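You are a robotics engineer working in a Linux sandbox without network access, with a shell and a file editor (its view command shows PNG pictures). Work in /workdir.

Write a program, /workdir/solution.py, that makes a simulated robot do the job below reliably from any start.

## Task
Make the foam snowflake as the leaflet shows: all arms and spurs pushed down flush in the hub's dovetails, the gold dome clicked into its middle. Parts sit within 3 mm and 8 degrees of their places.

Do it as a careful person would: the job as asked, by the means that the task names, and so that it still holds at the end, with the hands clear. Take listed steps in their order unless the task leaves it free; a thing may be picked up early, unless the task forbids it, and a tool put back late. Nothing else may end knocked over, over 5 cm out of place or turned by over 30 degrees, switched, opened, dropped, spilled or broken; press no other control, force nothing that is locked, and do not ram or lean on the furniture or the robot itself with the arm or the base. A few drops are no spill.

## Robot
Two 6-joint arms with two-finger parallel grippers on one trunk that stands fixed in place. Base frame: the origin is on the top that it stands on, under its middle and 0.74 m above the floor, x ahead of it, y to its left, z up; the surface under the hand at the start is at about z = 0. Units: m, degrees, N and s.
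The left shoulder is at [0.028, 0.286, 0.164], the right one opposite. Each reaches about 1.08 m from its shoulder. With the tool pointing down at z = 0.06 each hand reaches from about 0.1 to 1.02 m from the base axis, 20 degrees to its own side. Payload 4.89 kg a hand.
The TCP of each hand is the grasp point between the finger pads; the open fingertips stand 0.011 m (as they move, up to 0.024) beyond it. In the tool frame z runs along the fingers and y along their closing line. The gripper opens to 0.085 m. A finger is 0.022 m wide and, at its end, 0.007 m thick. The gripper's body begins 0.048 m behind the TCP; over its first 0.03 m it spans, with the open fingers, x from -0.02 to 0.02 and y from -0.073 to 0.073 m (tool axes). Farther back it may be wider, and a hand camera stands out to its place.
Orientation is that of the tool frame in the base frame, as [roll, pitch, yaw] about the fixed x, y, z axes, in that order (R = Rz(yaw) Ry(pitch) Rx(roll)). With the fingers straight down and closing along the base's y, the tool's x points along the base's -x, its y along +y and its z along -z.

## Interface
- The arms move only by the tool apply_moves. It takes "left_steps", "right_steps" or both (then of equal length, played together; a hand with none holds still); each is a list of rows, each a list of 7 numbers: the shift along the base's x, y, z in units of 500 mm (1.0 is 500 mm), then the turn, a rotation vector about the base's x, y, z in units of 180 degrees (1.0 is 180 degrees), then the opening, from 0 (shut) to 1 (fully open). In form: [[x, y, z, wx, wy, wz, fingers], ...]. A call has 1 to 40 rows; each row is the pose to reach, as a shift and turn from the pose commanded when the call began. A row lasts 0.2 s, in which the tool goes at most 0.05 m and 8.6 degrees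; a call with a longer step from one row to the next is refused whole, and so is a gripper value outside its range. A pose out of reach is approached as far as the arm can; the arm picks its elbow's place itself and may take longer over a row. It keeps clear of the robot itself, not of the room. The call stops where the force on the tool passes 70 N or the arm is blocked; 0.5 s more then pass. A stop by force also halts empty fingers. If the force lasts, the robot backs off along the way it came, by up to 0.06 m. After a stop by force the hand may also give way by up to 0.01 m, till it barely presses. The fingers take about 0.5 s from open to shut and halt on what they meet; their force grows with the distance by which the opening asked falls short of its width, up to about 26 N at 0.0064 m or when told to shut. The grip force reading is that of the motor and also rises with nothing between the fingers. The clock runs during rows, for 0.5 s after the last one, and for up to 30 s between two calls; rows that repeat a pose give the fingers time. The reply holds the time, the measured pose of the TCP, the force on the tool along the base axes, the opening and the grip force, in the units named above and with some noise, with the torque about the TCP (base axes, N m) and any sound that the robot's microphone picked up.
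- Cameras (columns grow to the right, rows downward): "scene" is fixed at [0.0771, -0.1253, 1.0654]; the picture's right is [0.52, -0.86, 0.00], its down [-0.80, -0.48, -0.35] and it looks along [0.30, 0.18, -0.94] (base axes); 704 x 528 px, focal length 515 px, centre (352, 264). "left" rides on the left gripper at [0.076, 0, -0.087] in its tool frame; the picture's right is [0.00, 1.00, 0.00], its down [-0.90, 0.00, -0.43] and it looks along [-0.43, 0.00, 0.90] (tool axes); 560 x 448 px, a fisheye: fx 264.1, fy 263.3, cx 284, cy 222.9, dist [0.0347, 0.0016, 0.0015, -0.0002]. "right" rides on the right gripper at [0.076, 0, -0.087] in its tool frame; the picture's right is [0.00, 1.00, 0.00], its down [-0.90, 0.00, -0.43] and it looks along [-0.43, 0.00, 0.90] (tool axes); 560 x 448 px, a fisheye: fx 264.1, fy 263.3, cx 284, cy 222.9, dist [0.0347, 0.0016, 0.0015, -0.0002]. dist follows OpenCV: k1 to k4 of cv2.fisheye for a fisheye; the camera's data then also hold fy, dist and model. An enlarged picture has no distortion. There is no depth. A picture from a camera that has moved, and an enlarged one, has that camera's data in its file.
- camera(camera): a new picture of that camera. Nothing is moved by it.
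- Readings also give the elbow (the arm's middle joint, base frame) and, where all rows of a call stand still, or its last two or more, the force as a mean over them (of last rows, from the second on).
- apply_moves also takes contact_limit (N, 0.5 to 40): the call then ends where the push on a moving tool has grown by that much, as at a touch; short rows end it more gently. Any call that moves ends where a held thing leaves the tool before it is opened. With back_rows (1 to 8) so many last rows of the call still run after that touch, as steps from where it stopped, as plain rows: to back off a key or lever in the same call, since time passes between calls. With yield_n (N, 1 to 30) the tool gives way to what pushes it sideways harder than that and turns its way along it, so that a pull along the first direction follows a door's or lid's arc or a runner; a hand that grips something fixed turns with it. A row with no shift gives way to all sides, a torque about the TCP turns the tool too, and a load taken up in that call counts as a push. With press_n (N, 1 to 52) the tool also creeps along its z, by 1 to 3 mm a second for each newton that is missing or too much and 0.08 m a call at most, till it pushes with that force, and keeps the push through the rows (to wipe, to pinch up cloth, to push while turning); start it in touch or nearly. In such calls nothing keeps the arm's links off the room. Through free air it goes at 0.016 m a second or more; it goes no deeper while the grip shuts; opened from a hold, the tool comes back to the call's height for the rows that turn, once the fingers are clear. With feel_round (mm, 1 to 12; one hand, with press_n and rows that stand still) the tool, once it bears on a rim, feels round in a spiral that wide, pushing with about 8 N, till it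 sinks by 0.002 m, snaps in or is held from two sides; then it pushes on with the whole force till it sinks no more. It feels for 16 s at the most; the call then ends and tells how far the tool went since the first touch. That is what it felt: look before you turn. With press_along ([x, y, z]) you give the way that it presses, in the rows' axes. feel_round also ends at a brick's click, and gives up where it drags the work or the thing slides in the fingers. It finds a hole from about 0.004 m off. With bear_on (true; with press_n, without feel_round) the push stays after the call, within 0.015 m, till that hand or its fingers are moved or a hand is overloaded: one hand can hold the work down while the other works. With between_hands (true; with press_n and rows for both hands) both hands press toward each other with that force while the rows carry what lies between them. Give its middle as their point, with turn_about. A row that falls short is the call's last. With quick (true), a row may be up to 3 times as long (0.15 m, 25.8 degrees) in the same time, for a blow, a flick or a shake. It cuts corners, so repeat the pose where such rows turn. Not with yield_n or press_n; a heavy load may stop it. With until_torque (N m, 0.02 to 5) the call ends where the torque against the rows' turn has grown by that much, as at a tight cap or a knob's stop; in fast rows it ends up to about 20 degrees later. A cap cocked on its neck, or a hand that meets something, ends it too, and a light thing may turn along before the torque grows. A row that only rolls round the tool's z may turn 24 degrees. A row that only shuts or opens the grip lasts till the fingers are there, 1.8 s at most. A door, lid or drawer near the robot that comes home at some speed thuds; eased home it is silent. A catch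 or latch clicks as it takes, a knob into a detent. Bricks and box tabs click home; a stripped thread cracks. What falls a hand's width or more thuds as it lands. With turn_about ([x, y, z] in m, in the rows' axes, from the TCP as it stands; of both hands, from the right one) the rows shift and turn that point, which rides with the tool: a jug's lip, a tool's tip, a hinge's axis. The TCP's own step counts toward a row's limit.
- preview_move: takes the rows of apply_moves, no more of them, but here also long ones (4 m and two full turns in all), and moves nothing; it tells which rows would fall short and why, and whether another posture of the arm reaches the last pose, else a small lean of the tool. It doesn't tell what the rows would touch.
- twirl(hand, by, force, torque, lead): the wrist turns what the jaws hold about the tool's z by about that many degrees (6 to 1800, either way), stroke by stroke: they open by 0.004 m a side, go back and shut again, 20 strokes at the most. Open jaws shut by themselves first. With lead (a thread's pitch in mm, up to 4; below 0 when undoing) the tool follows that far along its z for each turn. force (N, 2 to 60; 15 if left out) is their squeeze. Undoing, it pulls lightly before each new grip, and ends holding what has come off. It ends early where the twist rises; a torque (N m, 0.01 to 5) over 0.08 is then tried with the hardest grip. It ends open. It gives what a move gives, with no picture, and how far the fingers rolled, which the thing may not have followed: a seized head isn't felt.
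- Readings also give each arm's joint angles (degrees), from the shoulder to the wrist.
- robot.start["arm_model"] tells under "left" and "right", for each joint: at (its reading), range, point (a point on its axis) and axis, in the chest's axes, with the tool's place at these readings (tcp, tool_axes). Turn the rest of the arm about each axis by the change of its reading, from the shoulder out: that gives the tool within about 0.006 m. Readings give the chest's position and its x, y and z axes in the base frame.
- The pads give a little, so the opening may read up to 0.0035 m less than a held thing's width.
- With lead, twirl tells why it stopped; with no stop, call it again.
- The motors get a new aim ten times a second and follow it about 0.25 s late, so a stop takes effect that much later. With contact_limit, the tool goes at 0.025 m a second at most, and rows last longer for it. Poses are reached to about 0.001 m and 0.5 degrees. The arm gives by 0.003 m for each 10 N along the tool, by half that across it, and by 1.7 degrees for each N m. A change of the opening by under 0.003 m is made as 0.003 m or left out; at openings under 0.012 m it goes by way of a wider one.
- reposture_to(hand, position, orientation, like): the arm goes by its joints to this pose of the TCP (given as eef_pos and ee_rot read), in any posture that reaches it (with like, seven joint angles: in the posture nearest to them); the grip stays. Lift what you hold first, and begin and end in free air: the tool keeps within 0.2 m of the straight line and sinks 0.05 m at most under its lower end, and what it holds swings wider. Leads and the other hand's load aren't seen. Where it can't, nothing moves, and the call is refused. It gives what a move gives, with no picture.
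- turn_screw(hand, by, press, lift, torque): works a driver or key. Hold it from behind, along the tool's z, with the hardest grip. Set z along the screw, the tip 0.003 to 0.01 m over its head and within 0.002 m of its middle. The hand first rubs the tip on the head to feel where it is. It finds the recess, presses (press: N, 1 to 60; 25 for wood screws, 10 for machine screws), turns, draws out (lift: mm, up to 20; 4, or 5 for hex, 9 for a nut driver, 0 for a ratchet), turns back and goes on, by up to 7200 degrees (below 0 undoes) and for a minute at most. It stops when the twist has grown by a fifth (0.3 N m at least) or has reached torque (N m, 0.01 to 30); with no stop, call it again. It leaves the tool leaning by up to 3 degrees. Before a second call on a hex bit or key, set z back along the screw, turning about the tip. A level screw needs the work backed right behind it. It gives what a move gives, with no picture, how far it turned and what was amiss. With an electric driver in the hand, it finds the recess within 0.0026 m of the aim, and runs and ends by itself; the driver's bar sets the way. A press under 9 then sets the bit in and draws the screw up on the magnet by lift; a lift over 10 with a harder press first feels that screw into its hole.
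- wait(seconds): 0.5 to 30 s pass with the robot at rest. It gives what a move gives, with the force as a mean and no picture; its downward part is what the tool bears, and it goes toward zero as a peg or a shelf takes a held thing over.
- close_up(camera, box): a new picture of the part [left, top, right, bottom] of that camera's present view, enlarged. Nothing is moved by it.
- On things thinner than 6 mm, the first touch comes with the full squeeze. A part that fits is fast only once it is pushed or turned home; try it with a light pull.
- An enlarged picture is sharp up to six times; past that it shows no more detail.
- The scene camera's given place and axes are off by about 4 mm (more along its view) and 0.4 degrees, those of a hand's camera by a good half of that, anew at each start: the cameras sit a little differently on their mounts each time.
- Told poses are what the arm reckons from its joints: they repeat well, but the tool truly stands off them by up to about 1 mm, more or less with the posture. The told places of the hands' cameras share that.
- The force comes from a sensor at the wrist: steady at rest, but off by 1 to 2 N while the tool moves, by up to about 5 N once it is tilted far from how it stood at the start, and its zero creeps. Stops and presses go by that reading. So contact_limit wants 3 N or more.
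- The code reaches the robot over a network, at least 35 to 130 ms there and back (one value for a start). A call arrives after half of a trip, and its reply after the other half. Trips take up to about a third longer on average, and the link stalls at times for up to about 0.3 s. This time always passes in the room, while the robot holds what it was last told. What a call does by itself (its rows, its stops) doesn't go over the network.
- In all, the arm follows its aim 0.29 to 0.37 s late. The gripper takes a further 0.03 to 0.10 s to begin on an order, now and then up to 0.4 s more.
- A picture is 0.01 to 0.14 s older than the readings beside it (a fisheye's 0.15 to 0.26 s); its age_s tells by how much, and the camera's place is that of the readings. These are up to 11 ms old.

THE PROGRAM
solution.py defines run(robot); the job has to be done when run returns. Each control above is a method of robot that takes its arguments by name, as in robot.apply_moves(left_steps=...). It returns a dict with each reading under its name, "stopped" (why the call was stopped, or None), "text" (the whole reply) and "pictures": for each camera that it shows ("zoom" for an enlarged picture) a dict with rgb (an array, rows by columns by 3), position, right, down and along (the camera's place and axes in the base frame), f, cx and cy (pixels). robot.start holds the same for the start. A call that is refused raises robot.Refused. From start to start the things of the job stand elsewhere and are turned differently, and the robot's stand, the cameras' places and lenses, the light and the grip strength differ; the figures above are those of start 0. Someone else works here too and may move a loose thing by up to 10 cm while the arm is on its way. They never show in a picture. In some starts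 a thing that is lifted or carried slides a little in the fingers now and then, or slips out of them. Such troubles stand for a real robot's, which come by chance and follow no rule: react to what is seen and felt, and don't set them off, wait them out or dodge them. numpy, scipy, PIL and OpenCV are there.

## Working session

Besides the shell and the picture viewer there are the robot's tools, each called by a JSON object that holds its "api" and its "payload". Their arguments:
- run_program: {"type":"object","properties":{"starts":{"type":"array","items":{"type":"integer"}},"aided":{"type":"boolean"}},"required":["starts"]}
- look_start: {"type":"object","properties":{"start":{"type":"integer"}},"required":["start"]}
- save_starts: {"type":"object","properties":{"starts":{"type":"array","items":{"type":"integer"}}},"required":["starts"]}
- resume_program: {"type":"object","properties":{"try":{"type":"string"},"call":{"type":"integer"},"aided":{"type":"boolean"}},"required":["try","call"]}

Start 0 reads:
t: 0.0
left_eef_pos: [0.6098, 0.1498, 0.272]
left_ee_rot: [-180.0, 0.0, 180.0]
left_wrist_force: [0.0, 0.0, 0.0]
left_torque: [0.0, 0.0, 0.0]
left_finger_gap: 0.0851
left_grasp_force: 0.1
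left_joint angles: [13.5, 15.1, 0.0, 83.8, 98.8, 90.0, 13.5]
left_elbow: [0.166, 0.3868, 0.574]
right_eef_pos: [0.5947, -0.3204, 0.3465]
right_ee_rot: [-180.0, 0.0, -179.8]
right_wrist_force: [0.0, 0.0, 0.0]
right_torque: [0.0, 0.0, 0.0]
right_finger_gap: 0.0851
right_grasp_force: 0.2
right_joint angles: [-3.7, 4.7, 0.0, 85.2, 89.9, 90.0, -3.9]
right_elbow: [0.0949, -0.415, 0.588]
chest position: [0.0003, -0.0001, 0.1638]
chest axes: [[1.0, 0.0004, 0.0], [-0.0004, 1.0, 0.0], [0.0, 0.0, 1.0]]
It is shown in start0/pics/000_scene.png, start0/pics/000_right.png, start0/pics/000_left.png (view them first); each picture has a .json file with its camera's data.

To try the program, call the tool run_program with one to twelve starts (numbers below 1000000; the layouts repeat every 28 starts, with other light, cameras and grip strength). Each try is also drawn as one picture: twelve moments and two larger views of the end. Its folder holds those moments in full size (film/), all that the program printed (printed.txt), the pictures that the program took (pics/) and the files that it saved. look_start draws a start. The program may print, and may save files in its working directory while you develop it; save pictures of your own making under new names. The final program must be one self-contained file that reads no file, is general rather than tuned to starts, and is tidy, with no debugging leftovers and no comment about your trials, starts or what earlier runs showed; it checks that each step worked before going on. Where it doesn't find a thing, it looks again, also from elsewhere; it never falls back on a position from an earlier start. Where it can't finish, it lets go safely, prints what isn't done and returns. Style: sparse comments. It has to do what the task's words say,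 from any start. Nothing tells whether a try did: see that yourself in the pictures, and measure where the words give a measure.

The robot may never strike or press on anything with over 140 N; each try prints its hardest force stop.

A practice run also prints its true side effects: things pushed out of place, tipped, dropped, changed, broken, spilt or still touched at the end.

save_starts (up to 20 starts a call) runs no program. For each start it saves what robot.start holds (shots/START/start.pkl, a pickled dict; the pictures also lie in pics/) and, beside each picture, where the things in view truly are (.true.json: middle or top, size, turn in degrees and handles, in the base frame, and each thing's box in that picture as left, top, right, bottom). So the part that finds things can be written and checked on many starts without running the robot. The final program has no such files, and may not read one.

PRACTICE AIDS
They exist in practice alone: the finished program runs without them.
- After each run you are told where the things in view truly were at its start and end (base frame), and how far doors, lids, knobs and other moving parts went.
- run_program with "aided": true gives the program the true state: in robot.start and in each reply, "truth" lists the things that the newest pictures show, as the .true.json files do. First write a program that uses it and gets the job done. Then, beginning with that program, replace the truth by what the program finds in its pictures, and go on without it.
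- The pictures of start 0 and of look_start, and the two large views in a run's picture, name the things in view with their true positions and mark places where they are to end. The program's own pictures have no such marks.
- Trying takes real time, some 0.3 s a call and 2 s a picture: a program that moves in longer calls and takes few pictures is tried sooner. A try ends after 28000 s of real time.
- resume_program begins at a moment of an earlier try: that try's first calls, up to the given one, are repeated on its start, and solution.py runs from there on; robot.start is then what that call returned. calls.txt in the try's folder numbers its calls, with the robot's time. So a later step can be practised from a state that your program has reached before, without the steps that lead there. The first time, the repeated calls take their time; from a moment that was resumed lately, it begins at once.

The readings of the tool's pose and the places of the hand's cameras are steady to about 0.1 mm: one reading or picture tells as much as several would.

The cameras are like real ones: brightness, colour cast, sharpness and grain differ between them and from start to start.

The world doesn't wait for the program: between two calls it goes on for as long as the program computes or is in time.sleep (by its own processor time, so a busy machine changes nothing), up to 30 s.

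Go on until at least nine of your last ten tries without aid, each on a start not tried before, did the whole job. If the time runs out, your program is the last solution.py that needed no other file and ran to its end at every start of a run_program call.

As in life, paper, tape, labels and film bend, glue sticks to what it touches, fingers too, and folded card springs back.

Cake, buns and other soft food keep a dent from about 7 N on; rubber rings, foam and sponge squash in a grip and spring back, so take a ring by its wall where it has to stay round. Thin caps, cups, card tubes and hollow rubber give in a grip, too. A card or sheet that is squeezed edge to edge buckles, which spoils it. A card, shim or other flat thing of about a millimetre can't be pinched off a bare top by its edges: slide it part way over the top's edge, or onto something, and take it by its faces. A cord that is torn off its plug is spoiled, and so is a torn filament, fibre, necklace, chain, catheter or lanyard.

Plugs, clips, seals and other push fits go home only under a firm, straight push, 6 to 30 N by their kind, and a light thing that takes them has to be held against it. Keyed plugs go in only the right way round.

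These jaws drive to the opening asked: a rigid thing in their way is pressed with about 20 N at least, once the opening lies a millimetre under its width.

```bash
cd /workdir; ls -laR . | head -50; for f in start0/pics/*.json; do echo $f; cat $f; echo; done; nproc; python3 -V; pip list 2>/dev/null
```

```text
.:
total 16
drwxr-xr-x  4 agent agent 4096 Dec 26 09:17 .
drwxr-xr-x 22 root  root  4096 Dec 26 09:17 ..
drwxr-xr-x  2 agent agent 4096 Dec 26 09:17 pics
drwxr-xr-x  3 agent agent 4096 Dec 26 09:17 start0

./pics:
total 8
drwxr-xr-x 2 agent agent 4096 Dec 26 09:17 .
drwxr-xr-x 4 agent agent 4096 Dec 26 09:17 ..

./start0:
total 12
drwxr-xr-x 3 agent agent 4096 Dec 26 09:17 .
drwxr-xr-x 4 agent agent 4096 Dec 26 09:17 ..
drwxr-xr-x 2 agent agent 4096 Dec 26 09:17 pics

./start0/pics:
total 1324
drwxr-xr-x 2 agent agent   4096 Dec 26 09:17 .
drwxr-xr-x 3 agent agent   4096 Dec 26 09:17 ..
-rw-r--r-- 1 agent agent    270 Jan  1  1970 000_left.json
-rw-r--r-- 1 agent agent 412720 Jan  1  1970 000_left.png
-rw-r--r-- 1 agent agent    271 Jan  1  1970 000_right.json
-rw-r--r-- 1 agent agent 393700 Jan  1  1970 000_right.png
-rw-r--r-- 1 agent agent    198 Jan  1  1970 000_scene.json
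-rw-r--r-- 1 agent agent 521641 Jan  1  1970 000_scene.png
start0/pics/000_left.json
{"position": [0.5346, 0.15, 0.3593], "right": [-0.0014, 1.0, -0.0005], "down": [0.9024, 0.0015, 0.4308], "along": [0.4308, 0.0001, -0.9024], "f": 264.1, "cx": 284.0, "cy": 222.9, "fy": 263.3, "dist": [0.0347, 0.0016, 0.0015, -0.0002], "model": "fisheye", "age_s": 0.257}
start0/pics/000_right.json
{"position": [0.5185, -0.3206, 0.4333], "right": [-0.0034, 1.0, 0.0006], "down": [0.9023, 0.0028, 0.4312], "along": [0.4312, 0.002, -0.9023], "f": 264.1, "cx": 284.0, "cy": 222.9, "fy": 263.3, "dist": [0.0347, 0.0016, 0.0015, -0.0002], "model": "fisheye", "age_s": 0.209}
start0/pics/000_scene.json
{"position": [0.0771, -0.1253, 1.0654], "right": [0.5161, -0.8565, 0.0], "down": [-0.8026, -0.4836, -0.3493], "along": [0.2991, 0.1802, -0.937], "f": 515.3, "cx": 352.0, "cy": 264.0, "age_s": 0.113}
2
Python 3.13.15
```

View /workdir/start0/pics/000_scene.png

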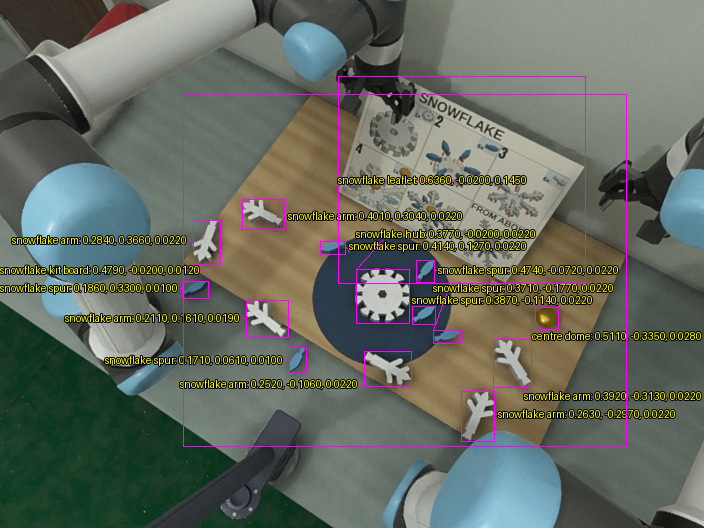

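View /workdir/start0/pics/000_left.png

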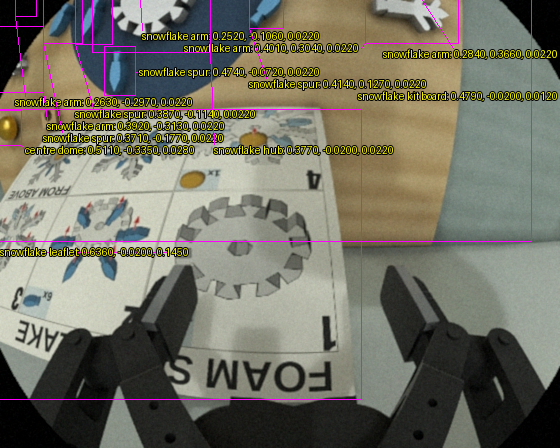

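View /workdir/start0/pics/000_right.png

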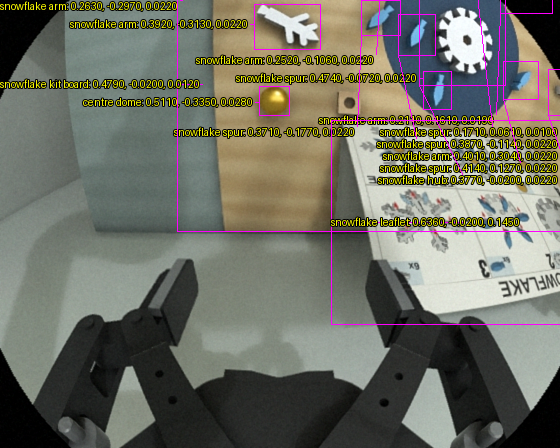

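{"api": "save_starts", "payload": {"starts": [0,1,2,3,4,5,6,7,8,9,10,11,12,13]}}

```text
shots/0: start.pkl, pics/000_scene.true.json, pics/000_right.true.json, pics/000_left.true.json
shots/1: start.pkl, pics/000_scene.true.json, pics/000_right.true.json, pics/000_left.true.json
shots/2: start.pkl, pics/000_scene.true.json, pics/000_right.true.json, pics/000_left.true.json
shots/3: start.pkl, pics/000_scene.true.json, pics/000_right.true.json, pics/000_left.true.json
shots/4: start.pkl, pics/000_scene.true.json, pics/000_right.true.json, pics/000_left.true.json
shots/5: start.pkl, pics/000_scene.true.json, pics/000_right.true.json, pics/000_left.true.json
shots/6: start.pkl, pics/000_scene.true.json, pics/000_right.true.json, pics/000_left.true.json
shots/7: start.pkl, pics/000_scene.true.json, pics/000_right.true.json, pics/000_left.true.json
shots/8: start.pkl, pics/000_scene.true.json, pics/000_right.true.json, pics/000_left.true.json
shots/9: start.pkl, pics/000_scene.true.json, pics/000_right.true.json, pics/000_left.true.json
shots/10: start.pkl, pics/000_scene.true.json, pics/000_right.true.json, pics/000_left.true.json
shots/11: start.pkl, pics/000_scene.true.json, pics/000_right.true.json, pics/000_left.true.json
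shots/12: start.pkl, pics/000_scene.true.json, pics/000_right.true.json, pics/000_left.true.json
shots/13: start.pkl, pics/000_scene.true.json, pics/000_right.true.json, pics/000_left.true.json
```

```bash
cd /workdir; python3 -c "
import numpy, scipy, cv2, PIL; print(numpy.__version__, scipy.__version__, cv2.__version__, PIL.__version__)
try:
    import matplotlib; print('mpl', matplotlib.__version__)
except Exception as e: print(e)
"; ls shots shots/0 shots/0/pics; cat shots/0/pics/*scene.true.json; free -g
```

```text
2.3.5 1.16.1 4.12.0 12.3.0
No module named 'matplotlib'
shots:
0
1
10
11
12
13
2
3
4
5
6
7
8
9

shots/0:
pics
start.pkl

shots/0/pics:
000_left.json
000_left.png
000_left.true.json
000_right.json
000_right.png
000_right.true.json
000_scene.json
000_scene.png
000_scene.true.json
{"time_s": 0.0, "things": [{"name": "snowflake arm", "centre": [0.284, 0.366, 0.022], "size": [0.1, 0.054, 0.02], "yaw": -162.0, "tilt": 0, "foot_top_z": [0.012, 0.032], "box": [193, 220, 220, 264]}, {"name": "snowflake spur", "centre": [0.186, 0.33, 0.01], "size": [0.054, 0.016, 0.02], "yaw": -30.0, "tilt": 0, "foot_top_z": [0.0, 0.02], "box": [182, 281, 208, 298]}, {"name": "snowflake arm", "centre": [0.252, -0.106, 0.022], "size": [0.1, 0.054, 0.02], "yaw": -88.0, "tilt": 0, "foot_top_z": [0.012, 0.032], "box": [364, 351, 411, 386]}, {"name": "snowflake spur", "centre": [0.474, -0.072, 0.022], "size": [0.054, 0.016, 0.02], "yaw": -8.0, "tilt": 0, "foot_top_z": [0.012, 0.032], "box": [416, 260, 434, 282]}, {"name": "snowflake arm", "centre": [0.211, 0.161, 0.019], "size": [0.1, 0.054, 0.02], "yaw": 83.0, "tilt": 24, "foot_top_z": [-0.004, 0.042], "box": [246, 300, 288, 337]}, {"name": "snowflake spur", "centre": [0.171, 0.061, 0.01], "size": [0.054, 0.016, 0.02], "yaw": -179.0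, "tilt": 0, "foot_top_z": [0.0, 0.02], "box": [289, 347, 306, 373]}, {"name": "snowflake arm", "centre": [0.263, -0.297, 0.022], "size": [0.1, 0.054, 0.02], "yaw": 3.0, "tilt": 0, "foot_top_z": [0.012, 0.032], "box": [461, 391, 494, 441]}, {"name": "snowflake spur", "centre": [0.387, -0.114, 0.022], "size": [0.054, 0.016, 0.02], "yaw": -26.0, "tilt": 0, "foot_top_z": [0.012, 0.032], "box": [412, 306, 435, 324]}, {"name": "snowflake arm", "centre": [0.401, 0.304, 0.022], "size": [0.1, 0.054, 0.02], "yaw": 94.0, "tilt": 0, "foot_top_z": [0.012, 0.032], "box": [242, 199, 284, 229]}, {"name": "snowflake spur", "centre": [0.414, 0.127, 0.022], "size": [0.054, 0.016, 0.02], "yaw": 141.0, "tilt": 0, "foot_top_z": [0.012, 0.032], "box": [320, 241, 345, 254]}, {"name": "snowflake arm", "centre": [0.392, -0.313, 0.022], "size": [0.1, 0.054, 0.02], "yaw": 60.0, "tilt": 0, "foot_top_z": [0.012, 0.032], "box": [493, 339, 531, 387]}, {"name": "snowflake spur", "centre": [0.371, -0.177, 0.022], "size": [0.054, 0.016, 0.02], "yaw": -43.0, "tilt": 0, "foot_top_z": [0.012, 0.032], "box": [433, 330, 460, 343]}, {"name": "centre dome", "centre": [0.511, -0.335, 0.028], "size": [0.044, 0.044, 0.032], "yaw": -22.0, "tilt": 0, "foot_top_z": [0.012, 0.044], "box": [535, 307, 558, 329]}, {"name": "snowflake leaflet", "centre": [0.636, -0.02, 0.145], "size": [0.42, 0.193, 0.265], "yaw": -90.0, "tilt": 0, "foot_top_z": [0.012, 0.277], "box": [338, 76, 585, 283]}, {"name": "snowflake kit board", "centre": [0.479, -0.02, 0.012], "size": [0.82, 0.52, 0.023], "yaw": -90.0, "tilt": 0, "foot_top_z": [0.0, 0.023], "box": [183, 94, 626, 446]}, {"name": "snowflake hub", "centre": [0.377, -0.02, 0.022], "size": [0.111, 0.111, 0.02], "yaw": -90.0, "tilt": 0, "foot_top_z": [0.012, 0.032], "box": [356, 269, 409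, 323]}]}               total        used        free      shared  buff/cache   available
Mem:               3           0           3           0           0           3
Swap:              0           0           0
```

```bash
cd /workdir; python3 -c "
import json,pickle
for s in range(14):
    t=json.load(open(f'shots/{s}/pics/000_scene.true.json'))
    print('start',s)
    for x in sorted(t['things'],key=lambda x:x['name']):
        print('  ',x['name'],x['centre'],x['size'],x['yaw'],x['tilt'],x['foot_top_z'],{k:v for k,v in x.items() if k not in ('name','centre','size','yaw','tilt','foot_top_z','box')})
d=pickle.load(open('shots/0/start.pkl','rb'))
for k,v in d.items():
    if k!='pictures': print(k,v)
print({k:list(v.keys()) for k,v in d['pictures'].items()})
"
python3 -c "
from PIL import Image
for g in range(2):
    W=Image.new('RGB',(704*3,528*2))
    for i in range(6):
        W.paste(Image.open(f'/workdir/shots/{g*6+i}/pics/000_scene.png'),(704*(i%3),528*(i//3)))
    W.save(f'/tmp/m{g}.png')
"
```

```text
start 0
   centre dome [0.511, -0.335, 0.028] [0.044, 0.044, 0.032] -22.0 0 [0.012, 0.044] {}
   snowflake arm [0.284, 0.366, 0.022] [0.1, 0.054, 0.02] -162.0 0 [0.012, 0.032] {}
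   snowflake arm [0.252, -0.106, 0.022] [0.1, 0.054, 0.02] -88.0 0 [0.012, 0.032] {}
   snowflake arm [0.211, 0.161, 0.019] [0.1, 0.054, 0.02] 83.0 24 [-0.004, 0.042] {}
   snowflake arm [0.263, -0.297, 0.022] [0.1, 0.054, 0.02] 3.0 0 [0.012, 0.032] {}
   snowflake arm [0.401, 0.304, 0.022] [0.1, 0.054, 0.02] 94.0 0 [0.012, 0.032] {}
   snowflake arm [0.392, -0.313, 0.022] [0.1, 0.054, 0.02] 60.0 0 [0.012, 0.032] {}
   snowflake hub [0.377, -0.02, 0.022] [0.111, 0.111, 0.02] -90.0 0 [0.012, 0.032] {}
   snowflake kit board [0.479, -0.02, 0.012] [0.82, 0.52, 0.023] -90.0 0 [0.0, 0.023] {}
   snowflake leaflet [0.636, -0.02, 0.145] [0.42, 0.193, 0.265] -90.0 0 [0.012, 0.277] {}
   snowflake spur [0.186, 0.33, 0.01] [0.054, 0.016, 0.02] -30.0 0 [0.0, 0.02] {}
   snowflake spur [0.474, -0.072, 0.022] [0.054, 0.016, 0.02] -8.0 0 [0.012, 0.032] {}
   snowflake spur [0.171, 0.061, 0.01] [0.054, 0.016, 0.02] -179.0 0 [0.0, 0.02] {}
   snowflake spur [0.387, -0.114, 0.022] [0.054, 0.016, 0.02] -26.0 0 [0.012, 0.032] {}
   snowflake spur [0.414, 0.127, 0.022] [0.054, 0.016, 0.02] 141.0 0 [0.012, 0.032] {}
   snowflake spur [0.371, -0.177, 0.022] [0.054, 0.016, 0.02] -43.0 0 [0.012, 0.032] {}
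start 1
   centre dome [0.511, -0.12, 0.029] [0.044, 0.044, 0.032] -90.0 0 [0.013, 0.045] {}
   snowflake arm [0.256, 0.307, 0.022] [0.1, 0.054, 0.02] 9.0 0 [0.012, 0.032] {}
   snowflake arm [0.242, 0.061, 0.022] [0.1, 0.054, 0.02] 70.0 0 [0.012, 0.032] {}
   snowflake arm [0.367, 0.381, 0.022] [0.1, 0.054, 0.02] 85.0 0 [0.012, 0.032] {}
   snowflake arm [0.446, -0.202, 0.022] [0.1, 0.054, 0.02] 152.0 0 [0.012, 0.032] {}
   snowflake arm [0.213, 0.431, 0.02] [0.1, 0.054, 0.02] 90.0 24 [0.0, 0.04] {}
   snowflake arm [0.496, -0.299, 0.022] [0.1, 0.054, 0.02] -177.0 0 [0.012, 0.032] {}
   snowflake hub [0.377, 0.08, 0.022] [0.111, 0.111, 0.02] -90.0 0 [0.012, 0.032] {}
   snowflake kit board [0.479, 0.08, 0.012] [0.82, 0.52, 0.023] -90.0 0 [0.0, 0.023] {}
   snowflake leaflet [0.636, 0.08, 0.145] [0.42, 0.193, 0.265] -90.0 0 [0.012, 0.277] {}
   snowflake spur [0.459, 0.194, 0.022] [0.054, 0.016, 0.02] 164.0 0 [0.012, 0.032] {}
   snowflake spur [0.289, 0.167, 0.022] [0.054, 0.016, 0.02] 11.0 0 [0.012, 0.032] {}
   snowflake spur [0.221, 0.165, 0.022] [0.054, 0.016, 0.02] -31.0 0 [0.012, 0.032] {}
   snowflake spur [0.17, -0.14, 0.01] [0.054, 0.016, 0.02] -173.0 0 [0.0, 0.02] {}
   snowflake spur [0.295, 0.465, 0.022] [0.054, 0.016, 0.02] 173.0 0 [0.012, 0.032] {}
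   snowflake spur [0.251, -0.095, 0.022] [0.054, 0.016, 0.02] -134.0 0 [0.012, 0.032] {}
start 2
   centre dome [0.591, -0.181, 0.028] [0.044, 0.044, 0.032] 12.0 0 [0.012, 0.044] {}
   snowflake arm [0.195, 0.173, 0.018] [0.1, 0.054, 0.02] -3.0 10 [0.0, 0.037] {}
   snowflake arm [0.207, -0.256, 0.02] [0.1, 0.054, 0.02] -153.0 13 [-0.003, 0.042] {}
   snowflake arm [0.297, 0.476, 0.022] [0.1, 0.054, 0.02] 11.0 0 [0.012, 0.032] {}
   snowflake arm [0.194, -0.142, 0.018] [0.1, 0.054, 0.02] -178.0 9 [0.0, 0.036] {}
   snowflake arm [0.332, 0.367, 0.022] [0.1, 0.054, 0.02] 52.0 0 [0.012, 0.032] {}
   snowflake arm [0.486, -0.229, 0.022] [0.1, 0.054, 0.02] 101.0 0 [0.012, 0.032] {}
   snowflake hub [0.377, 0.08, 0.022] [0.111, 0.111, 0.02] -90.0 0 [0.012, 0.032] {}
   snowflake kit board [0.479, 0.08, 0.012] [0.82, 0.52, 0.023] -90.0 0 [0.0, 0.023] {}
   snowflake leaflet [0.636, 0.08, 0.145] [0.42, 0.193, 0.265] -90.0 0 [0.012, 0.277] {}
   snowflake spur [0.39, 0.187, 0.022] [0.054, 0.016, 0.02] -165.0 0 [0.012, 0.032] {}
   snowflake spur [0.214, 0.038, 0.021] [0.054, 0.016, 0.02] -28.0 29 [-0.001, 0.043] {}
   snowflake spur [0.191, 0.403, 0.008] [0.054, 0.016, 0.02] -118.0 90 [-0.002, 0.019] {}
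   snowflake spur [0.31, -0.152, 0.022] [0.054, 0.016, 0.02] -101.0 0 [0.012, 0.032] {}
   snowflake spur [0.484, 0.046, 0.022] [0.054, 0.016, 0.02] 159.0 0 [0.012, 0.032] {}
   snowflake spur [0.47, -0.065, 0.022] [0.054, 0.016, 0.02] -30.0 0 [0.012, 0.032] {}
start 3
   centre dome [0.522, -0.316, 0.028] [0.044, 0.044, 0.032] 177.0 0 [0.012, 0.044] {}
   snowflake arm [0.186, 0.342, 0.017] [0.1, 0.054, 0.02] 20.0 9 [-0.001, 0.035] {}
   snowflake arm [0.282, -0.357, 0.022] [0.1, 0.054, 0.02] 92.0 0 [0.012, 0.032] {}
   snowflake arm [0.227, 0.098, 0.022] [0.1, 0.054, 0.02] -84.0 0 [0.012, 0.032] {}
   snowflake arm [0.361, -0.321, 0.022] [0.1, 0.054, 0.02] -95.0 0 [0.012, 0.032] {}
   snowflake arm [0.471, 0.134, 0.022] [0.1, 0.054, 0.02] -179.0 0 [0.012, 0.032] {}
   snowflake arm [0.324, -0.154, 0.022] [0.1, 0.054, 0.02] 16.0 0 [0.012, 0.032] {}
   snowflake hub [0.377, -0.02, 0.022] [0.111, 0.111, 0.02] -90.0 0 [0.012, 0.032] {}
   snowflake kit board [0.479, -0.02, 0.012] [0.82, 0.52, 0.023] -90.0 0 [0.0, 0.023] {}
   snowflake leaflet [0.636, -0.02, 0.145] [0.42, 0.193, 0.265] -90.0 0 [0.012, 0.277] {}
   snowflake spur [0.275, -0.045, 0.022] [0.054, 0.016, 0.02] 80.0 0 [0.012, 0.032] {}
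   snowflake spur [0.179, -0.192, 0.01] [0.054, 0.016, 0.02] -159.0 0 [0.0, 0.02] {}
   snowflake spur [0.329, 0.383, 0.022] [0.054, 0.016, 0.02] -21.0 0 [0.012, 0.032] {}
   snowflake spur [0.507, -0.051, 0.022] [0.054, 0.016, 0.02] -66.0 0 [0.012, 0.032] {}
   snowflake spur [0.477, -0.124, 0.022] [0.054, 0.016, 0.02] 112.0 0 [0.012, 0.032] {}
   snowflake spur [0.446, -0.342, 0.022] [0.054, 0.016, 0.02] -147.0 0 [0.012, 0.032] {}
start 4
   centre dome [0.549, -0.262, 0.028] [0.044, 0.044, 0.032] 30.0 0 [0.012, 0.044] {}
   snowflake arm [0.255, 0.351, 0.022] [0.1, 0.054, 0.02] 172.0 0 [0.012, 0.032] {}
   snowflake arm [0.241, 0.017, 0.022] [0.1, 0.054, 0.02] -30.0 0 [0.012, 0.032] {}
   snowflake arm [0.51, 0.349, 0.022] [0.1, 0.054, 0.02] 173.0 0 [0.012, 0.032] {}
   snowflake arm [0.198, -0.279, 0.016] [0.1, 0.054, 0.02] -98.0 16 [-0.005, 0.036] {}
   snowflake arm [0.424, 0.153, 0.022] [0.1, 0.054, 0.02] 176.0 0 [0.012, 0.032] {}
   snowflake arm [0.398, -0.333, 0.022] [0.1, 0.054, 0.02] -172.0 0 [0.012, 0.032] {}
   snowflake hub [0.377, 0.03, 0.022] [0.111, 0.111, 0.02] -90.0 0 [0.012, 0.032] {}
   snowflake kit board [0.479, 0.03, 0.012] [0.82, 0.52, 0.023] -90.0 0 [0.0, 0.023] {}
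   snowflake leaflet [0.636, 0.03, 0.145] [0.42, 0.193, 0.265] -90.0 0 [0.012, 0.277] {}
   snowflake spur [0.281, 0.254, 0.022] [0.054, 0.016, 0.02] -2.0 0 [0.012, 0.032] {}
   snowflake spur [0.394, -0.072, 0.022] [0.054, 0.016, 0.02] 25.0 0 [0.012, 0.032] {}
   snowflake spur [0.434, 0.363, 0.022] [0.054, 0.016, 0.02] 87.0 0 [0.012, 0.032] {}
   snowflake spur [0.322, -0.256, 0.022] [0.054, 0.016, 0.02] -133.0 0 [0.012, 0.032] {}
   snowflake spur [0.27, 0.111, 0.022] [0.054, 0.016, 0.02] 76.0 0 [0.012, 0.032] {}
   snowflake spur [0.291, -0.126, 0.022] [0.054, 0.016, 0.02] -114.0 0 [0.012, 0.032] {}
start 5
   centre dome [0.511, -0.22, 0.029] [0.044, 0.044, 0.032] -90.0 0 [0.013, 0.045] {}
   snowflake arm [0.491, 0.333, 0.022] [0.1, 0.054, 0.02] 62.0 0 [0.012, 0.032] {}
   snowflake arm [0.193, -0.314, 0.018] [0.1, 0.054, 0.02] -1.0 9 [0.0, 0.036] {}
   snowflake arm [0.214, 0.157, 0.021] [0.1, 0.054, 0.02] -95.0 24 [-0.001, 0.043] {}
   snowflake arm [0.366, -0.389, 0.022] [0.1, 0.054, 0.02] -71.0 0 [0.012, 0.032] {}
   snowflake arm [0.37, 0.203, 0.022] [0.1, 0.054, 0.02] 113.0 0 [0.012, 0.032] {}
   snowflake arm [0.498, -0.367, 0.022] [0.1, 0.054, 0.02] 63.0 0 [0.012, 0.032] {}
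   snowflake hub [0.377, -0.02, 0.022] [0.111, 0.111, 0.02] -90.0 0 [0.012, 0.032] {}
   snowflake kit board [0.479, -0.02, 0.012] [0.82, 0.52, 0.023] -90.0 0 [0.0, 0.023] {}
   snowflake leaflet [0.636, -0.02, 0.145] [0.42, 0.193, 0.265] -90.0 0 [0.012, 0.277] {}
   snowflake spur [0.242, 0.019, 0.022] [0.054, 0.016, 0.02] 135.0 0 [0.012, 0.032] {}
   snowflake spur [0.218, -0.196, 0.022] [0.054, 0.016, 0.02] -173.0 0 [0.012, 0.032] {}
   snowflake spur [0.463, 0.099, 0.022] [0.054, 0.016, 0.02] 154.0 0 [0.012, 0.032] {}
   snowflake spur [0.486, -0.07, 0.022] [0.054, 0.016, 0.02] 59.0 0 [0.012, 0.032] {}
   snowflake spur [0.374, 0.063, 0.022] [0.054, 0.016, 0.02] 180.0 0 [0.012, 0.032] {}
   snowflake spur [0.486, -0.149, 0.022] [0.054, 0.016, 0.02] -60.0 0 [0.012, 0.032] {}
start 6
   centre dome [0.473, -0.323, 0.028] [0.044, 0.044, 0.032] -11.0 0 [0.012, 0.044] {}
   snowflake arm [0.252, 0.303, 0.022] [0.1, 0.054, 0.02] 115.0 0 [0.012, 0.032] {}
   snowflake arm [0.195, -0.267, 0.017] [0.1, 0.054, 0.02] -126.0 10 [-0.003, 0.037] {}
   snowflake arm [0.485, 0.203, 0.022] [0.1, 0.054, 0.02] -89.0 0 [0.012, 0.032] {}
   snowflake arm [0.396, -0.055, 0.022] [0.1, 0.054, 0.02] -154.0 0 [0.012, 0.032] {}
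   snowflake arm [0.469, 0.46, 0.022] [0.1, 0.054, 0.02] 65.0 0 [0.012, 0.032] {}
   snowflake arm [0.407, -0.194, 0.022] [0.1, 0.054, 0.02] -106.0 0 [0.012, 0.032] {}
   snowflake hub [0.377, 0.08, 0.022] [0.111, 0.111, 0.02] -90.0 0 [0.012, 0.032] {}
   snowflake kit board [0.479, 0.08, 0.012] [0.82, 0.52, 0.023] -90.0 0 [0.0, 0.023] {}
   snowflake leaflet [0.636, 0.08, 0.145] [0.42, 0.193, 0.265] -90.0 0 [0.012, 0.277] {}
   snowflake spur [0.19, 0.098, 0.01] [0.054, 0.016, 0.02] 133.0 0 [0.0, 0.02] {}
   snowflake spur [0.201, -0.117, 0.01] [0.054, 0.016, 0.02] -53.0 0 [0.0, 0.02] {}
   snowflake spur [0.178, 0.018, 0.01] [0.054, 0.016, 0.02] 173.0 0 [0.0, 0.02] {}
   snowflake spur [0.253, -0.064, 0.022] [0.054, 0.016, 0.02] -16.0 0 [0.012, 0.032] {}
   snowflake spur [0.334, 0.439, 0.022] [0.054, 0.016, 0.02] -111.0 0 [0.012, 0.032] {}
   snowflake spur [0.178, -0.05, 0.01] [0.054, 0.016, 0.02] 0.0 0 [0.0, 0.02] {}
start 7
   centre dome [0.538, -0.186, 0.028] [0.044, 0.044, 0.032] -60.0 0 [0.012, 0.044] {}
   snowflake arm [0.234, 0.362, 0.022] [0.1, 0.054, 0.02] -38.0 0 [0.012, 0.032] {}
   snowflake arm [0.313, -0.181, 0.022] [0.1, 0.054, 0.02] -109.0 0 [0.012, 0.032] {}
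   snowflake arm [0.219, 0.17, 0.022] [0.1, 0.054, 0.02] 180.0 15 [0.0, 0.045] {}
   snowflake arm [0.22, -0.008, 0.023] [0.1, 0.054, 0.02] 177.0 15 [0.0, 0.046] {}
   snowflake arm [0.409, 0.486, 0.022] [0.1, 0.054, 0.02] 76.0 0 [0.012, 0.032] {}
   snowflake arm [0.42, -0.153, 0.022] [0.1, 0.054, 0.02] 98.0 0 [0.012, 0.032] {}
   snowflake hub [0.377, 0.13, 0.022] [0.111, 0.111, 0.02] -90.0 0 [0.012, 0.032] {}
   snowflake kit board [0.479, 0.13, 0.012] [0.82, 0.52, 0.023] -90.0 0 [0.0, 0.023] {}
   snowflake leaflet [0.636, 0.13, 0.145] [0.42, 0.193, 0.265] -90.0 0 [0.012, 0.277] {}
   snowflake spur [0.38, 0.213, 0.022] [0.054, 0.016, 0.02] 177.0 0 [0.012, 0.032] {}
   snowflake spur [0.342, 0.009, 0.022] [0.054, 0.016, 0.02] 162.0 0 [0.012, 0.032] {}
   snowflake spur [0.376, 0.308, 0.022] [0.054, 0.016, 0.02] 102.0 0 [0.012, 0.032] {}
   snowflake spur [0.42, -0.076, 0.022] [0.054, 0.016, 0.02] 0.0 0 [0.012, 0.032] {}
   snowflake spur [0.501, 0.302, 0.022] [0.054, 0.016, 0.02] -103.0 0 [0.012, 0.032] {}
   snowflake spur [0.241, 0.091, 0.022] [0.054, 0.016, 0.02] -174.0 0 [0.012, 0.032] {}
start 8
   centre dome [0.538, -0.206, 0.028] [0.044, 0.044, 0.032] 59.0 0 [0.012, 0.044] {}
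   snowflake arm [0.423, 0.234, 0.022] [0.1, 0.054, 0.02] 77.0 0 [0.012, 0.032] {}
   snowflake arm [0.199, -0.025, 0.016] [0.1, 0.054, 0.02] -84.0 18 [-0.006, 0.038] {}
   snowflake arm [0.288, 0.455, 0.022] [0.1, 0.054, 0.02] 77.0 0 [0.012, 0.032] {}
   snowflake arm [0.246, 0.09, 0.022] [0.1, 0.054, 0.02] 21.0 0 [0.012, 0.032] {}
   snowflake arm [0.462, 0.358, 0.022] [0.1, 0.054, 0.02] -95.0 0 [0.012, 0.032] {}
   snowflake arm [0.183, -0.143, 0.016] [0.1, 0.054, 0.02] 140.0 9 [-0.002, 0.035] {}
   snowflake hub [0.377, 0.08, 0.022] [0.111, 0.111, 0.02] -90.0 0 [0.012, 0.032] {}
   snowflake kit board [0.479, 0.08, 0.012] [0.82, 0.52, 0.023] -90.0 0 [0.0, 0.023] {}
   snowflake leaflet [0.636, 0.08, 0.145] [0.42, 0.193, 0.265] -90.0 0 [0.012, 0.277] {}
   snowflake spur [0.452, 0.467, 0.022] [0.054, 0.016, 0.02] 177.0 0 [0.012, 0.032] {}
   snowflake spur [0.275, -0.018, 0.022] [0.054, 0.016, 0.02] -60.0 0 [0.012, 0.032] {}
   snowflake spur [0.347, 0.205, 0.022] [0.054, 0.016, 0.02] -99.0 0 [0.012, 0.032] {}
   snowflake spur [0.366, -0.073, 0.022] [0.054, 0.016, 0.02] 178.0 0 [0.012, 0.032] {}
   snowflake spur [0.248, 0.176, 0.022] [0.054, 0.016, 0.02] 121.0 0 [0.012, 0.032] {}
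   snowflake spur [0.181, -0.225, 0.01] [0.054, 0.016, 0.02] -7.0 0 [0.0, 0.02] {}
start 9
   centre dome [0.539, -0.331, 0.028] [0.044, 0.044, 0.032] -99.0 0 [0.012, 0.044] {}
   snowflake arm [0.29, 0.361, 0.022] [0.1, 0.054, 0.02] 97.0 0 [0.012, 0.032] {}
   snowflake arm [0.219, -0.107, 0.022] [0.1, 0.054, 0.02] -80.0 0 [0.012, 0.032] {}
   snowflake arm [0.17, 0.256, 0.01] [0.1, 0.054, 0.02] 65.0 0 [0.0, 0.02] {}
   snowflake arm [0.358, -0.142, 0.022] [0.1, 0.054, 0.02] 154.0 0 [0.012, 0.032] {}
   snowflake arm [0.479, 0.323, 0.022] [0.1, 0.054, 0.02] 170.0 0 [0.012, 0.032] {}
   snowflake arm [0.443, -0.316, 0.022] [0.1, 0.054, 0.02] -31.0 0 [0.012, 0.032] {}
   snowflake hub [0.377, -0.02, 0.022] [0.111, 0.111, 0.02] -90.0 0 [0.012, 0.032] {}
   snowflake kit board [0.479, -0.02, 0.012] [0.82, 0.52, 0.023] -90.0 0 [0.0, 0.023] {}
   snowflake leaflet [0.636, -0.02, 0.145] [0.42, 0.193, 0.265] -90.0 0 [0.012, 0.277] {}
   snowflake spur [0.339, 0.149, 0.022] [0.054, 0.016, 0.02] 68.0 0 [0.012, 0.032] {}
   snowflake spur [0.174, 0.081, 0.01] [0.054, 0.016, 0.02] 117.0 0 [0.0, 0.02] {}
   snowflake spur [0.236, 0.013, 0.022] [0.054, 0.016, 0.02] -98.0 0 [0.012, 0.032] {}
   snowflake spur [0.317, -0.282, 0.022] [0.054, 0.016, 0.02] -80.0 0 [0.012, 0.032] {}
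   snowflake spur [0.506, 0.082, 0.022] [0.054, 0.016, 0.02] -119.0 0 [0.012, 0.032] {}
   snowflake spur [0.201, -0.297, 0.008] [0.054, 0.016, 0.02] 94.0 90 [-0.002, 0.019] {}
start 10
   centre dome [0.517, -0.223, 0.028] [0.044, 0.044, 0.032] -147.0 0 [0.012, 0.044] {}
   snowflake arm [0.215, 0.362, 0.022] [0.1, 0.054, 0.02] -63.0 0 [0.012, 0.032] {}
   snowflake arm [0.15, -0.072, 0.018] [0.1, 0.054, 0.02] 131.0 12 [-0.003, 0.039] {}
   snowflake arm [0.326, 0.365, 0.022] [0.1, 0.054, 0.02] 121.0 0 [0.012, 0.032] {}
   snowflake arm [0.19, 0.055, 0.022] [0.1, 0.054, 0.02] -92.0 0 [0.012, 0.032] {}
   snowflake arm [0.455, 0.446, 0.022] [0.1, 0.054, 0.02] -174.0 0 [0.012, 0.032] {}
   snowflake arm [0.27, -0.221, 0.022] [0.1, 0.054, 0.02] 105.0 0 [0.012, 0.032] {}
   snowflake hub [0.327, 0.08, 0.022] [0.111, 0.111, 0.02] -90.0 0 [0.012, 0.032] {}
   snowflake kit board [0.429, 0.08, 0.012] [0.82, 0.52, 0.023] -90.0 0 [0.0, 0.023] {}
   snowflake leaflet [0.586, 0.08, 0.145] [0.42, 0.193, 0.265] -90.0 0 [0.012, 0.277] {}
   snowflake spur [0.323, 0.159, 0.022] [0.054, 0.016, 0.02] 175.0 0 [0.012, 0.032] {}
   snowflake spur [0.26, -0.026, 0.022] [0.054, 0.016, 0.02] -28.0 0 [0.012, 0.032] {}
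   snowflake spur [0.256, 0.189, 0.022] [0.054, 0.016, 0.02] 35.0 0 [0.012, 0.032] {}
   snowflake spur [0.201, -0.311, 0.022] [0.054, 0.016, 0.02] -15.0 0 [0.012, 0.032] {}
   snowflake spur [0.444, -0.039, 0.022] [0.054, 0.016, 0.02] 95.0 0 [0.012, 0.032] {}
   snowflake spur [0.151, -0.219, 0.017] [0.054, 0.016, 0.02] -24.0 17 [-0.001, 0.035] {}
start 11
   centre dome [0.511, -0.22, 0.029] [0.044, 0.044, 0.032] -90.0 0 [0.013, 0.045] {}
   snowflake arm [0.223, 0.369, 0.022] [0.1, 0.054, 0.02] 74.0 0 [0.012, 0.032] {}
   snowflake arm [0.249, -0.416, 0.022] [0.1, 0.054, 0.02] 142.0 0 [0.012, 0.032] {}
   snowflake arm [0.362, 0.275, 0.022] [0.1, 0.054, 0.02] -61.0 0 [0.012, 0.032] {}
   snowflake arm [0.389, -0.366, 0.022] [0.1, 0.054, 0.02] 124.0 0 [0.012, 0.032] {}
   snowflake arm [0.483, 0.319, 0.022] [0.1, 0.054, 0.02] 128.0 0 [0.012, 0.032] {}
   snowflake arm [0.502, -0.342, 0.022] [0.1, 0.054, 0.02] 101.0 0 [0.012, 0.032] {}
   snowflake hub [0.377, -0.02, 0.022] [0.111, 0.111, 0.02] -90.0 0 [0.012, 0.032] {}
   snowflake kit board [0.479, -0.02, 0.012] [0.82, 0.52, 0.023] -90.0 0 [0.0, 0.023] {}
   snowflake leaflet [0.636, -0.02, 0.145] [0.42, 0.193, 0.265] -90.0 0 [0.012, 0.277] {}
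   snowflake spur [0.264, 0.135, 0.022] [0.054, 0.016, 0.02] 158.0 0 [0.012, 0.032] {}
   snowflake spur [0.492, -0.144, 0.022] [0.054, 0.016, 0.02] -158.0 0 [0.012, 0.032] {}
   snowflake spur [0.386, 0.109, 0.022] [0.054, 0.016, 0.02] 80.0 0 [0.012, 0.032] {}
   snowflake spur [0.29, -0.198, 0.022] [0.054, 0.016, 0.02] -161.0 0 [0.012, 0.032] {}
   snowflake spur [0.207, 0.116, 0.01] [0.054, 0.016, 0.02] -68.0 0 [0.0, 0.02] {}
   snowflake spur [0.215, 0.026, 0.021] [0.054, 0.016, 0.02] 18.0 27 [-0.001, 0.043] {}
start 12
   centre dome [0.533, -0.287, 0.028] [0.044, 0.044, 0.032] -19.0 0 [0.012, 0.044] {}
   snowflake arm [0.191, 0.347, 0.022] [0.1, 0.054, 0.02] 5.0 0 [0.012, 0.032] {}
   snowflake arm [0.419, -0.187, 0.022] [0.1, 0.054, 0.02] 52.0 0 [0.012, 0.032] {}
   snowflake arm [0.13, -0.004, 0.01] [0.1, 0.054, 0.02] -92.0 0 [0.0, 0.02] {}
   snowflake arm [0.311, -0.321, 0.022] [0.1, 0.054, 0.02] -95.0 0 [0.012, 0.032] {}
   snowflake arm [0.123, 0.167, 0.01] [0.1, 0.054, 0.02] 136.0 0 [0.0, 0.02] {}
   snowflake arm [0.413, -0.298, 0.022] [0.1, 0.054, 0.02] -12.0 0 [0.012, 0.032] {}
   snowflake hub [0.327, -0.02, 0.022] [0.111, 0.111, 0.02] -90.0 0 [0.012, 0.032] {}
   snowflake kit board [0.429, -0.02, 0.012] [0.82, 0.52, 0.023] -90.0 0 [0.0, 0.023] {}
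   snowflake leaflet [0.586, -0.02, 0.145] [0.42, 0.193, 0.265] -90.0 0 [0.012, 0.277] {}
   snowflake spur [0.291, 0.363, 0.022] [0.054, 0.016, 0.02] 171.0 0 [0.012, 0.032] {}
   snowflake spur [0.147, -0.217, 0.016] [0.054, 0.016, 0.02] 36.0 13 [0.0, 0.032] {}
   snowflake spur [0.391, 0.167, 0.022] [0.054, 0.016, 0.02] -125.0 0 [0.012, 0.032] {}
   snowflake spur [0.327, -0.13, 0.022] [0.054, 0.016, 0.02] -73.0 0 [0.012, 0.032] {}
   snowflake spur [0.387, 0.089, 0.022] [0.054, 0.016, 0.02] 60.0 0 [0.012, 0.032] {}
   snowflake spur [0.448, -0.091, 0.022] [0.054, 0.016, 0.02] 11.0 0 [0.012, 0.032] {}
start 13
   centre dome [0.428, -0.372, 0.028] [0.044, 0.044, 0.032] 94.0 0 [0.012, 0.044] {}
   snowflake arm [0.281, 0.226, 0.022] [0.1, 0.054, 0.02] -93.0 0 [0.012, 0.032] {}
   snowflake arm [0.313, -0.344, 0.022] [0.1, 0.054, 0.02] -17.0 0 [0.012, 0.032] {}
   snowflake arm [0.423, 0.408, 0.022] [0.1, 0.054, 0.02] 162.0 0 [0.012, 0.032] {}
   snowflake arm [0.243, -0.041, 0.022] [0.1, 0.054, 0.02] 77.0 0 [0.012, 0.032] {}
   snowflake arm [0.173, 0.281, 0.01] [0.1, 0.054, 0.02] 120.0 0 [0.0, 0.02] {}
   snowflake arm [0.397, -0.215, 0.022] [0.1, 0.054, 0.02] -15.0 0 [0.012, 0.032] {}
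   snowflake hub [0.377, 0.03, 0.022] [0.111, 0.111, 0.02] -90.0 0 [0.012, 0.032] {}
   snowflake kit board [0.479, 0.03, 0.012] [0.82, 0.52, 0.023] -90.0 0 [0.0, 0.023] {}
   snowflake leaflet [0.636, 0.03, 0.145] [0.42, 0.193, 0.265] -90.0 0 [0.012, 0.277] {}
   snowflake spur [0.215, 0.054, 0.021] [0.054, 0.016, 0.02] 15.0 27 [-0.001, 0.043] {}
   snowflake spur [0.486, -0.049, 0.022] [0.054, 0.016, 0.02] 3.0 0 [0.012, 0.032] {}
   snowflake spur [0.428, 0.337, 0.022] [0.054, 0.016, 0.02] -9.0 0 [0.012, 0.032] {}
   snowflake spur [0.349, -0.101, 0.022] [0.054, 0.016, 0.02] -19.0 0 [0.012, 0.032] {}
   snowflake spur [0.444, 0.139, 0.022] [0.054, 0.016, 0.02] 16.0 0 [0.012, 0.032] {}
   snowflake spur [0.314, -0.174, 0.022] [0.054, 0.016, 0.02] 80.0 0 [0.012, 0.032] {}
stopped None
text t: 0.0
left_eef_pos: [0.6098, 0.1498, 0.272]
left_ee_rot: [-180.0, 0.0, 180.0]
left_wrist_force: [0.0, 0.0, 0.0]
left_torque: [0.0, 0.0, 0.0]
left_finger_gap: 0.0851
left_grasp_force: 0.1
left_joint angles: [13.5, 15.1, 0.0, 83.8, 98.8, 90.0, 13.5]
left_elbow: [0.166, 0.3868, 0.574]
right_eef_pos: [0.5947, -0.3204, 0.3465]
right_ee_rot: [-180.0, 0.0, -179.8]
right_wrist_force: [0.0, 0.0, 0.0]
right_torque: [0.0, 0.0, 0.0]
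right_finger_gap: 0.0851
right_grasp_force: 0.2
right_joint angles: [-3.7, 4.7, 0.0, 85.2, 89.9, 90.0, -3.9]
right_elbow: [0.0949, -0.415, 0.588]
chest position: [0.0003, -0.0001, 0.1638]
chest axes: [[1.0, 0.0004, 0.0], [-0.0004, 1.0, 0.0], [0.0, 0.0, 1.0]]
t 0.0
left_eef_pos [0.6098, 0.1498, 0.272]
left_ee_rot [-180.0, 0.0, 180.0]
left_wrist_force [0.0, 0.0, 0.0]
left_torque [0.0, 0.0, 0.0]
left_finger_gap 0.0851
left_grasp_force 0.1
left_joint angles [13.5, 15.1, 0.0, 83.8, 98.8, 90.0, 13.5]
left_elbow [0.166, 0.3868, 0.574]
right_eef_pos [0.5947, -0.3204, 0.3465]
right_ee_rot [-180.0, 0.0, -179.8]
right_wrist_force [0.0, 0.0, 0.0]
right_torque [0.0, 0.0, 0.0]
right_finger_gap 0.0851
right_grasp_force 0.2
right_joint angles [-3.7, 4.7, 0.0, 85.2, 89.9, 90.0, -3.9]
right_elbow [0.0949, -0.415, 0.588]
chest position [0.0003, -0.0001, 0.1638]
chest axes [[1.0, 0.0004, 0.0], [-0.0004, 1.0, 0.0], [0.0, 0.0, 1.0]]
arm_model {'left': {'at': [13.54, 15.07, 0.0, 83.77, 98.85, 89.96, 13.54], 'range': [[-170.0, 170.0], [-95.0, 112.0], [0.0, 0.0], [2.0, 164.0], [-66.0, 273.0], [-170.0, 170.0], [-175.0, 175.0]], 'point': [[0.06, 0.42, 0.0], [0.0277, 0.2858, 0.0], [0.0277, 0.2858, 0.0], [0.1658, 0.3873, 0.4104], [0.5424, 0.2966, 0.3502], [0.5126, 0.1732, 0.3502], [0.6099, 0.1497, 0.2502]], 'axis': [[0.0, 0.0, -1.0], [0.2341, 0.9722, 0.0], [0.0, 0.0, 0.0], [0.2341, 0.9722, 0.0], [-0.2341, -0.9722, 0.0], [0.9722, -0.2341, 0.0002], [0.0, 0.0006, 1.0]], 'slides': [False, False, False, False, False, False, False], 'tcp': [0.6099, 0.1496, 0.1082], 'tool_axes': [[-1.0, 0.0, 0.0], [0.0, 1.0, -0.0006], [0.0, -0.0006, -1.0]]}, 'right': {'at': [-3.74, 4.68, 0.0, 85.17, 89.87, 89.96, -3.87], 'range': [[-170.0, 170.0], [-95.0, 112.0], [0.0, 0.0], [2.0, 164.0], [-66.0, 273.0], [-170.0, 170.0], [-175.0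, 175.0]], 'point': [[0.06, -0.42, 0.0], [0.069, -0.2823, 0.0], [0.069, -0.2823, 0.0], [0.0951, -0.4153, 0.4236], [0.4862, -0.4409, 0.4247], [0.4945, -0.3141, 0.4247], [0.5944, -0.3206, 0.3247]], 'axis': [[0.0, 0.0, 1.0], [0.0653, 0.9979, 0.0], [0.0, 0.0, 0.0], [0.0653, 0.9979, 0.0], [-0.0653, -0.9979, 0.0], [-0.9979, 0.0653, -0.0004], [0.0005, 0.0006, -1.0]], 'slides': [False, False, False, False, False, False, False], 'tcp': [0.5944, -0.3205, 0.1827], 'tool_axes': [[-1.0, -0.0022, -0.0005], [-0.0022, 1.0, 0.0006], [0.0005, 0.0006, -1.0]]}}
{'scene': ['position', 'right', 'down', 'along', 'f', 'cx', 'cy', 'age_s', 'rgb'], 'right': ['position', 'right', 'down', 'along', 'f', 'cx', 'cy', 'fy', 'dist', 'model', 'age_s', 'rgb'], 'left': ['position', 'right', 'down', 'along', 'f', 'cx', 'cy', 'fy', 'dist', 'model', 'age_s', 'rgb']}
```

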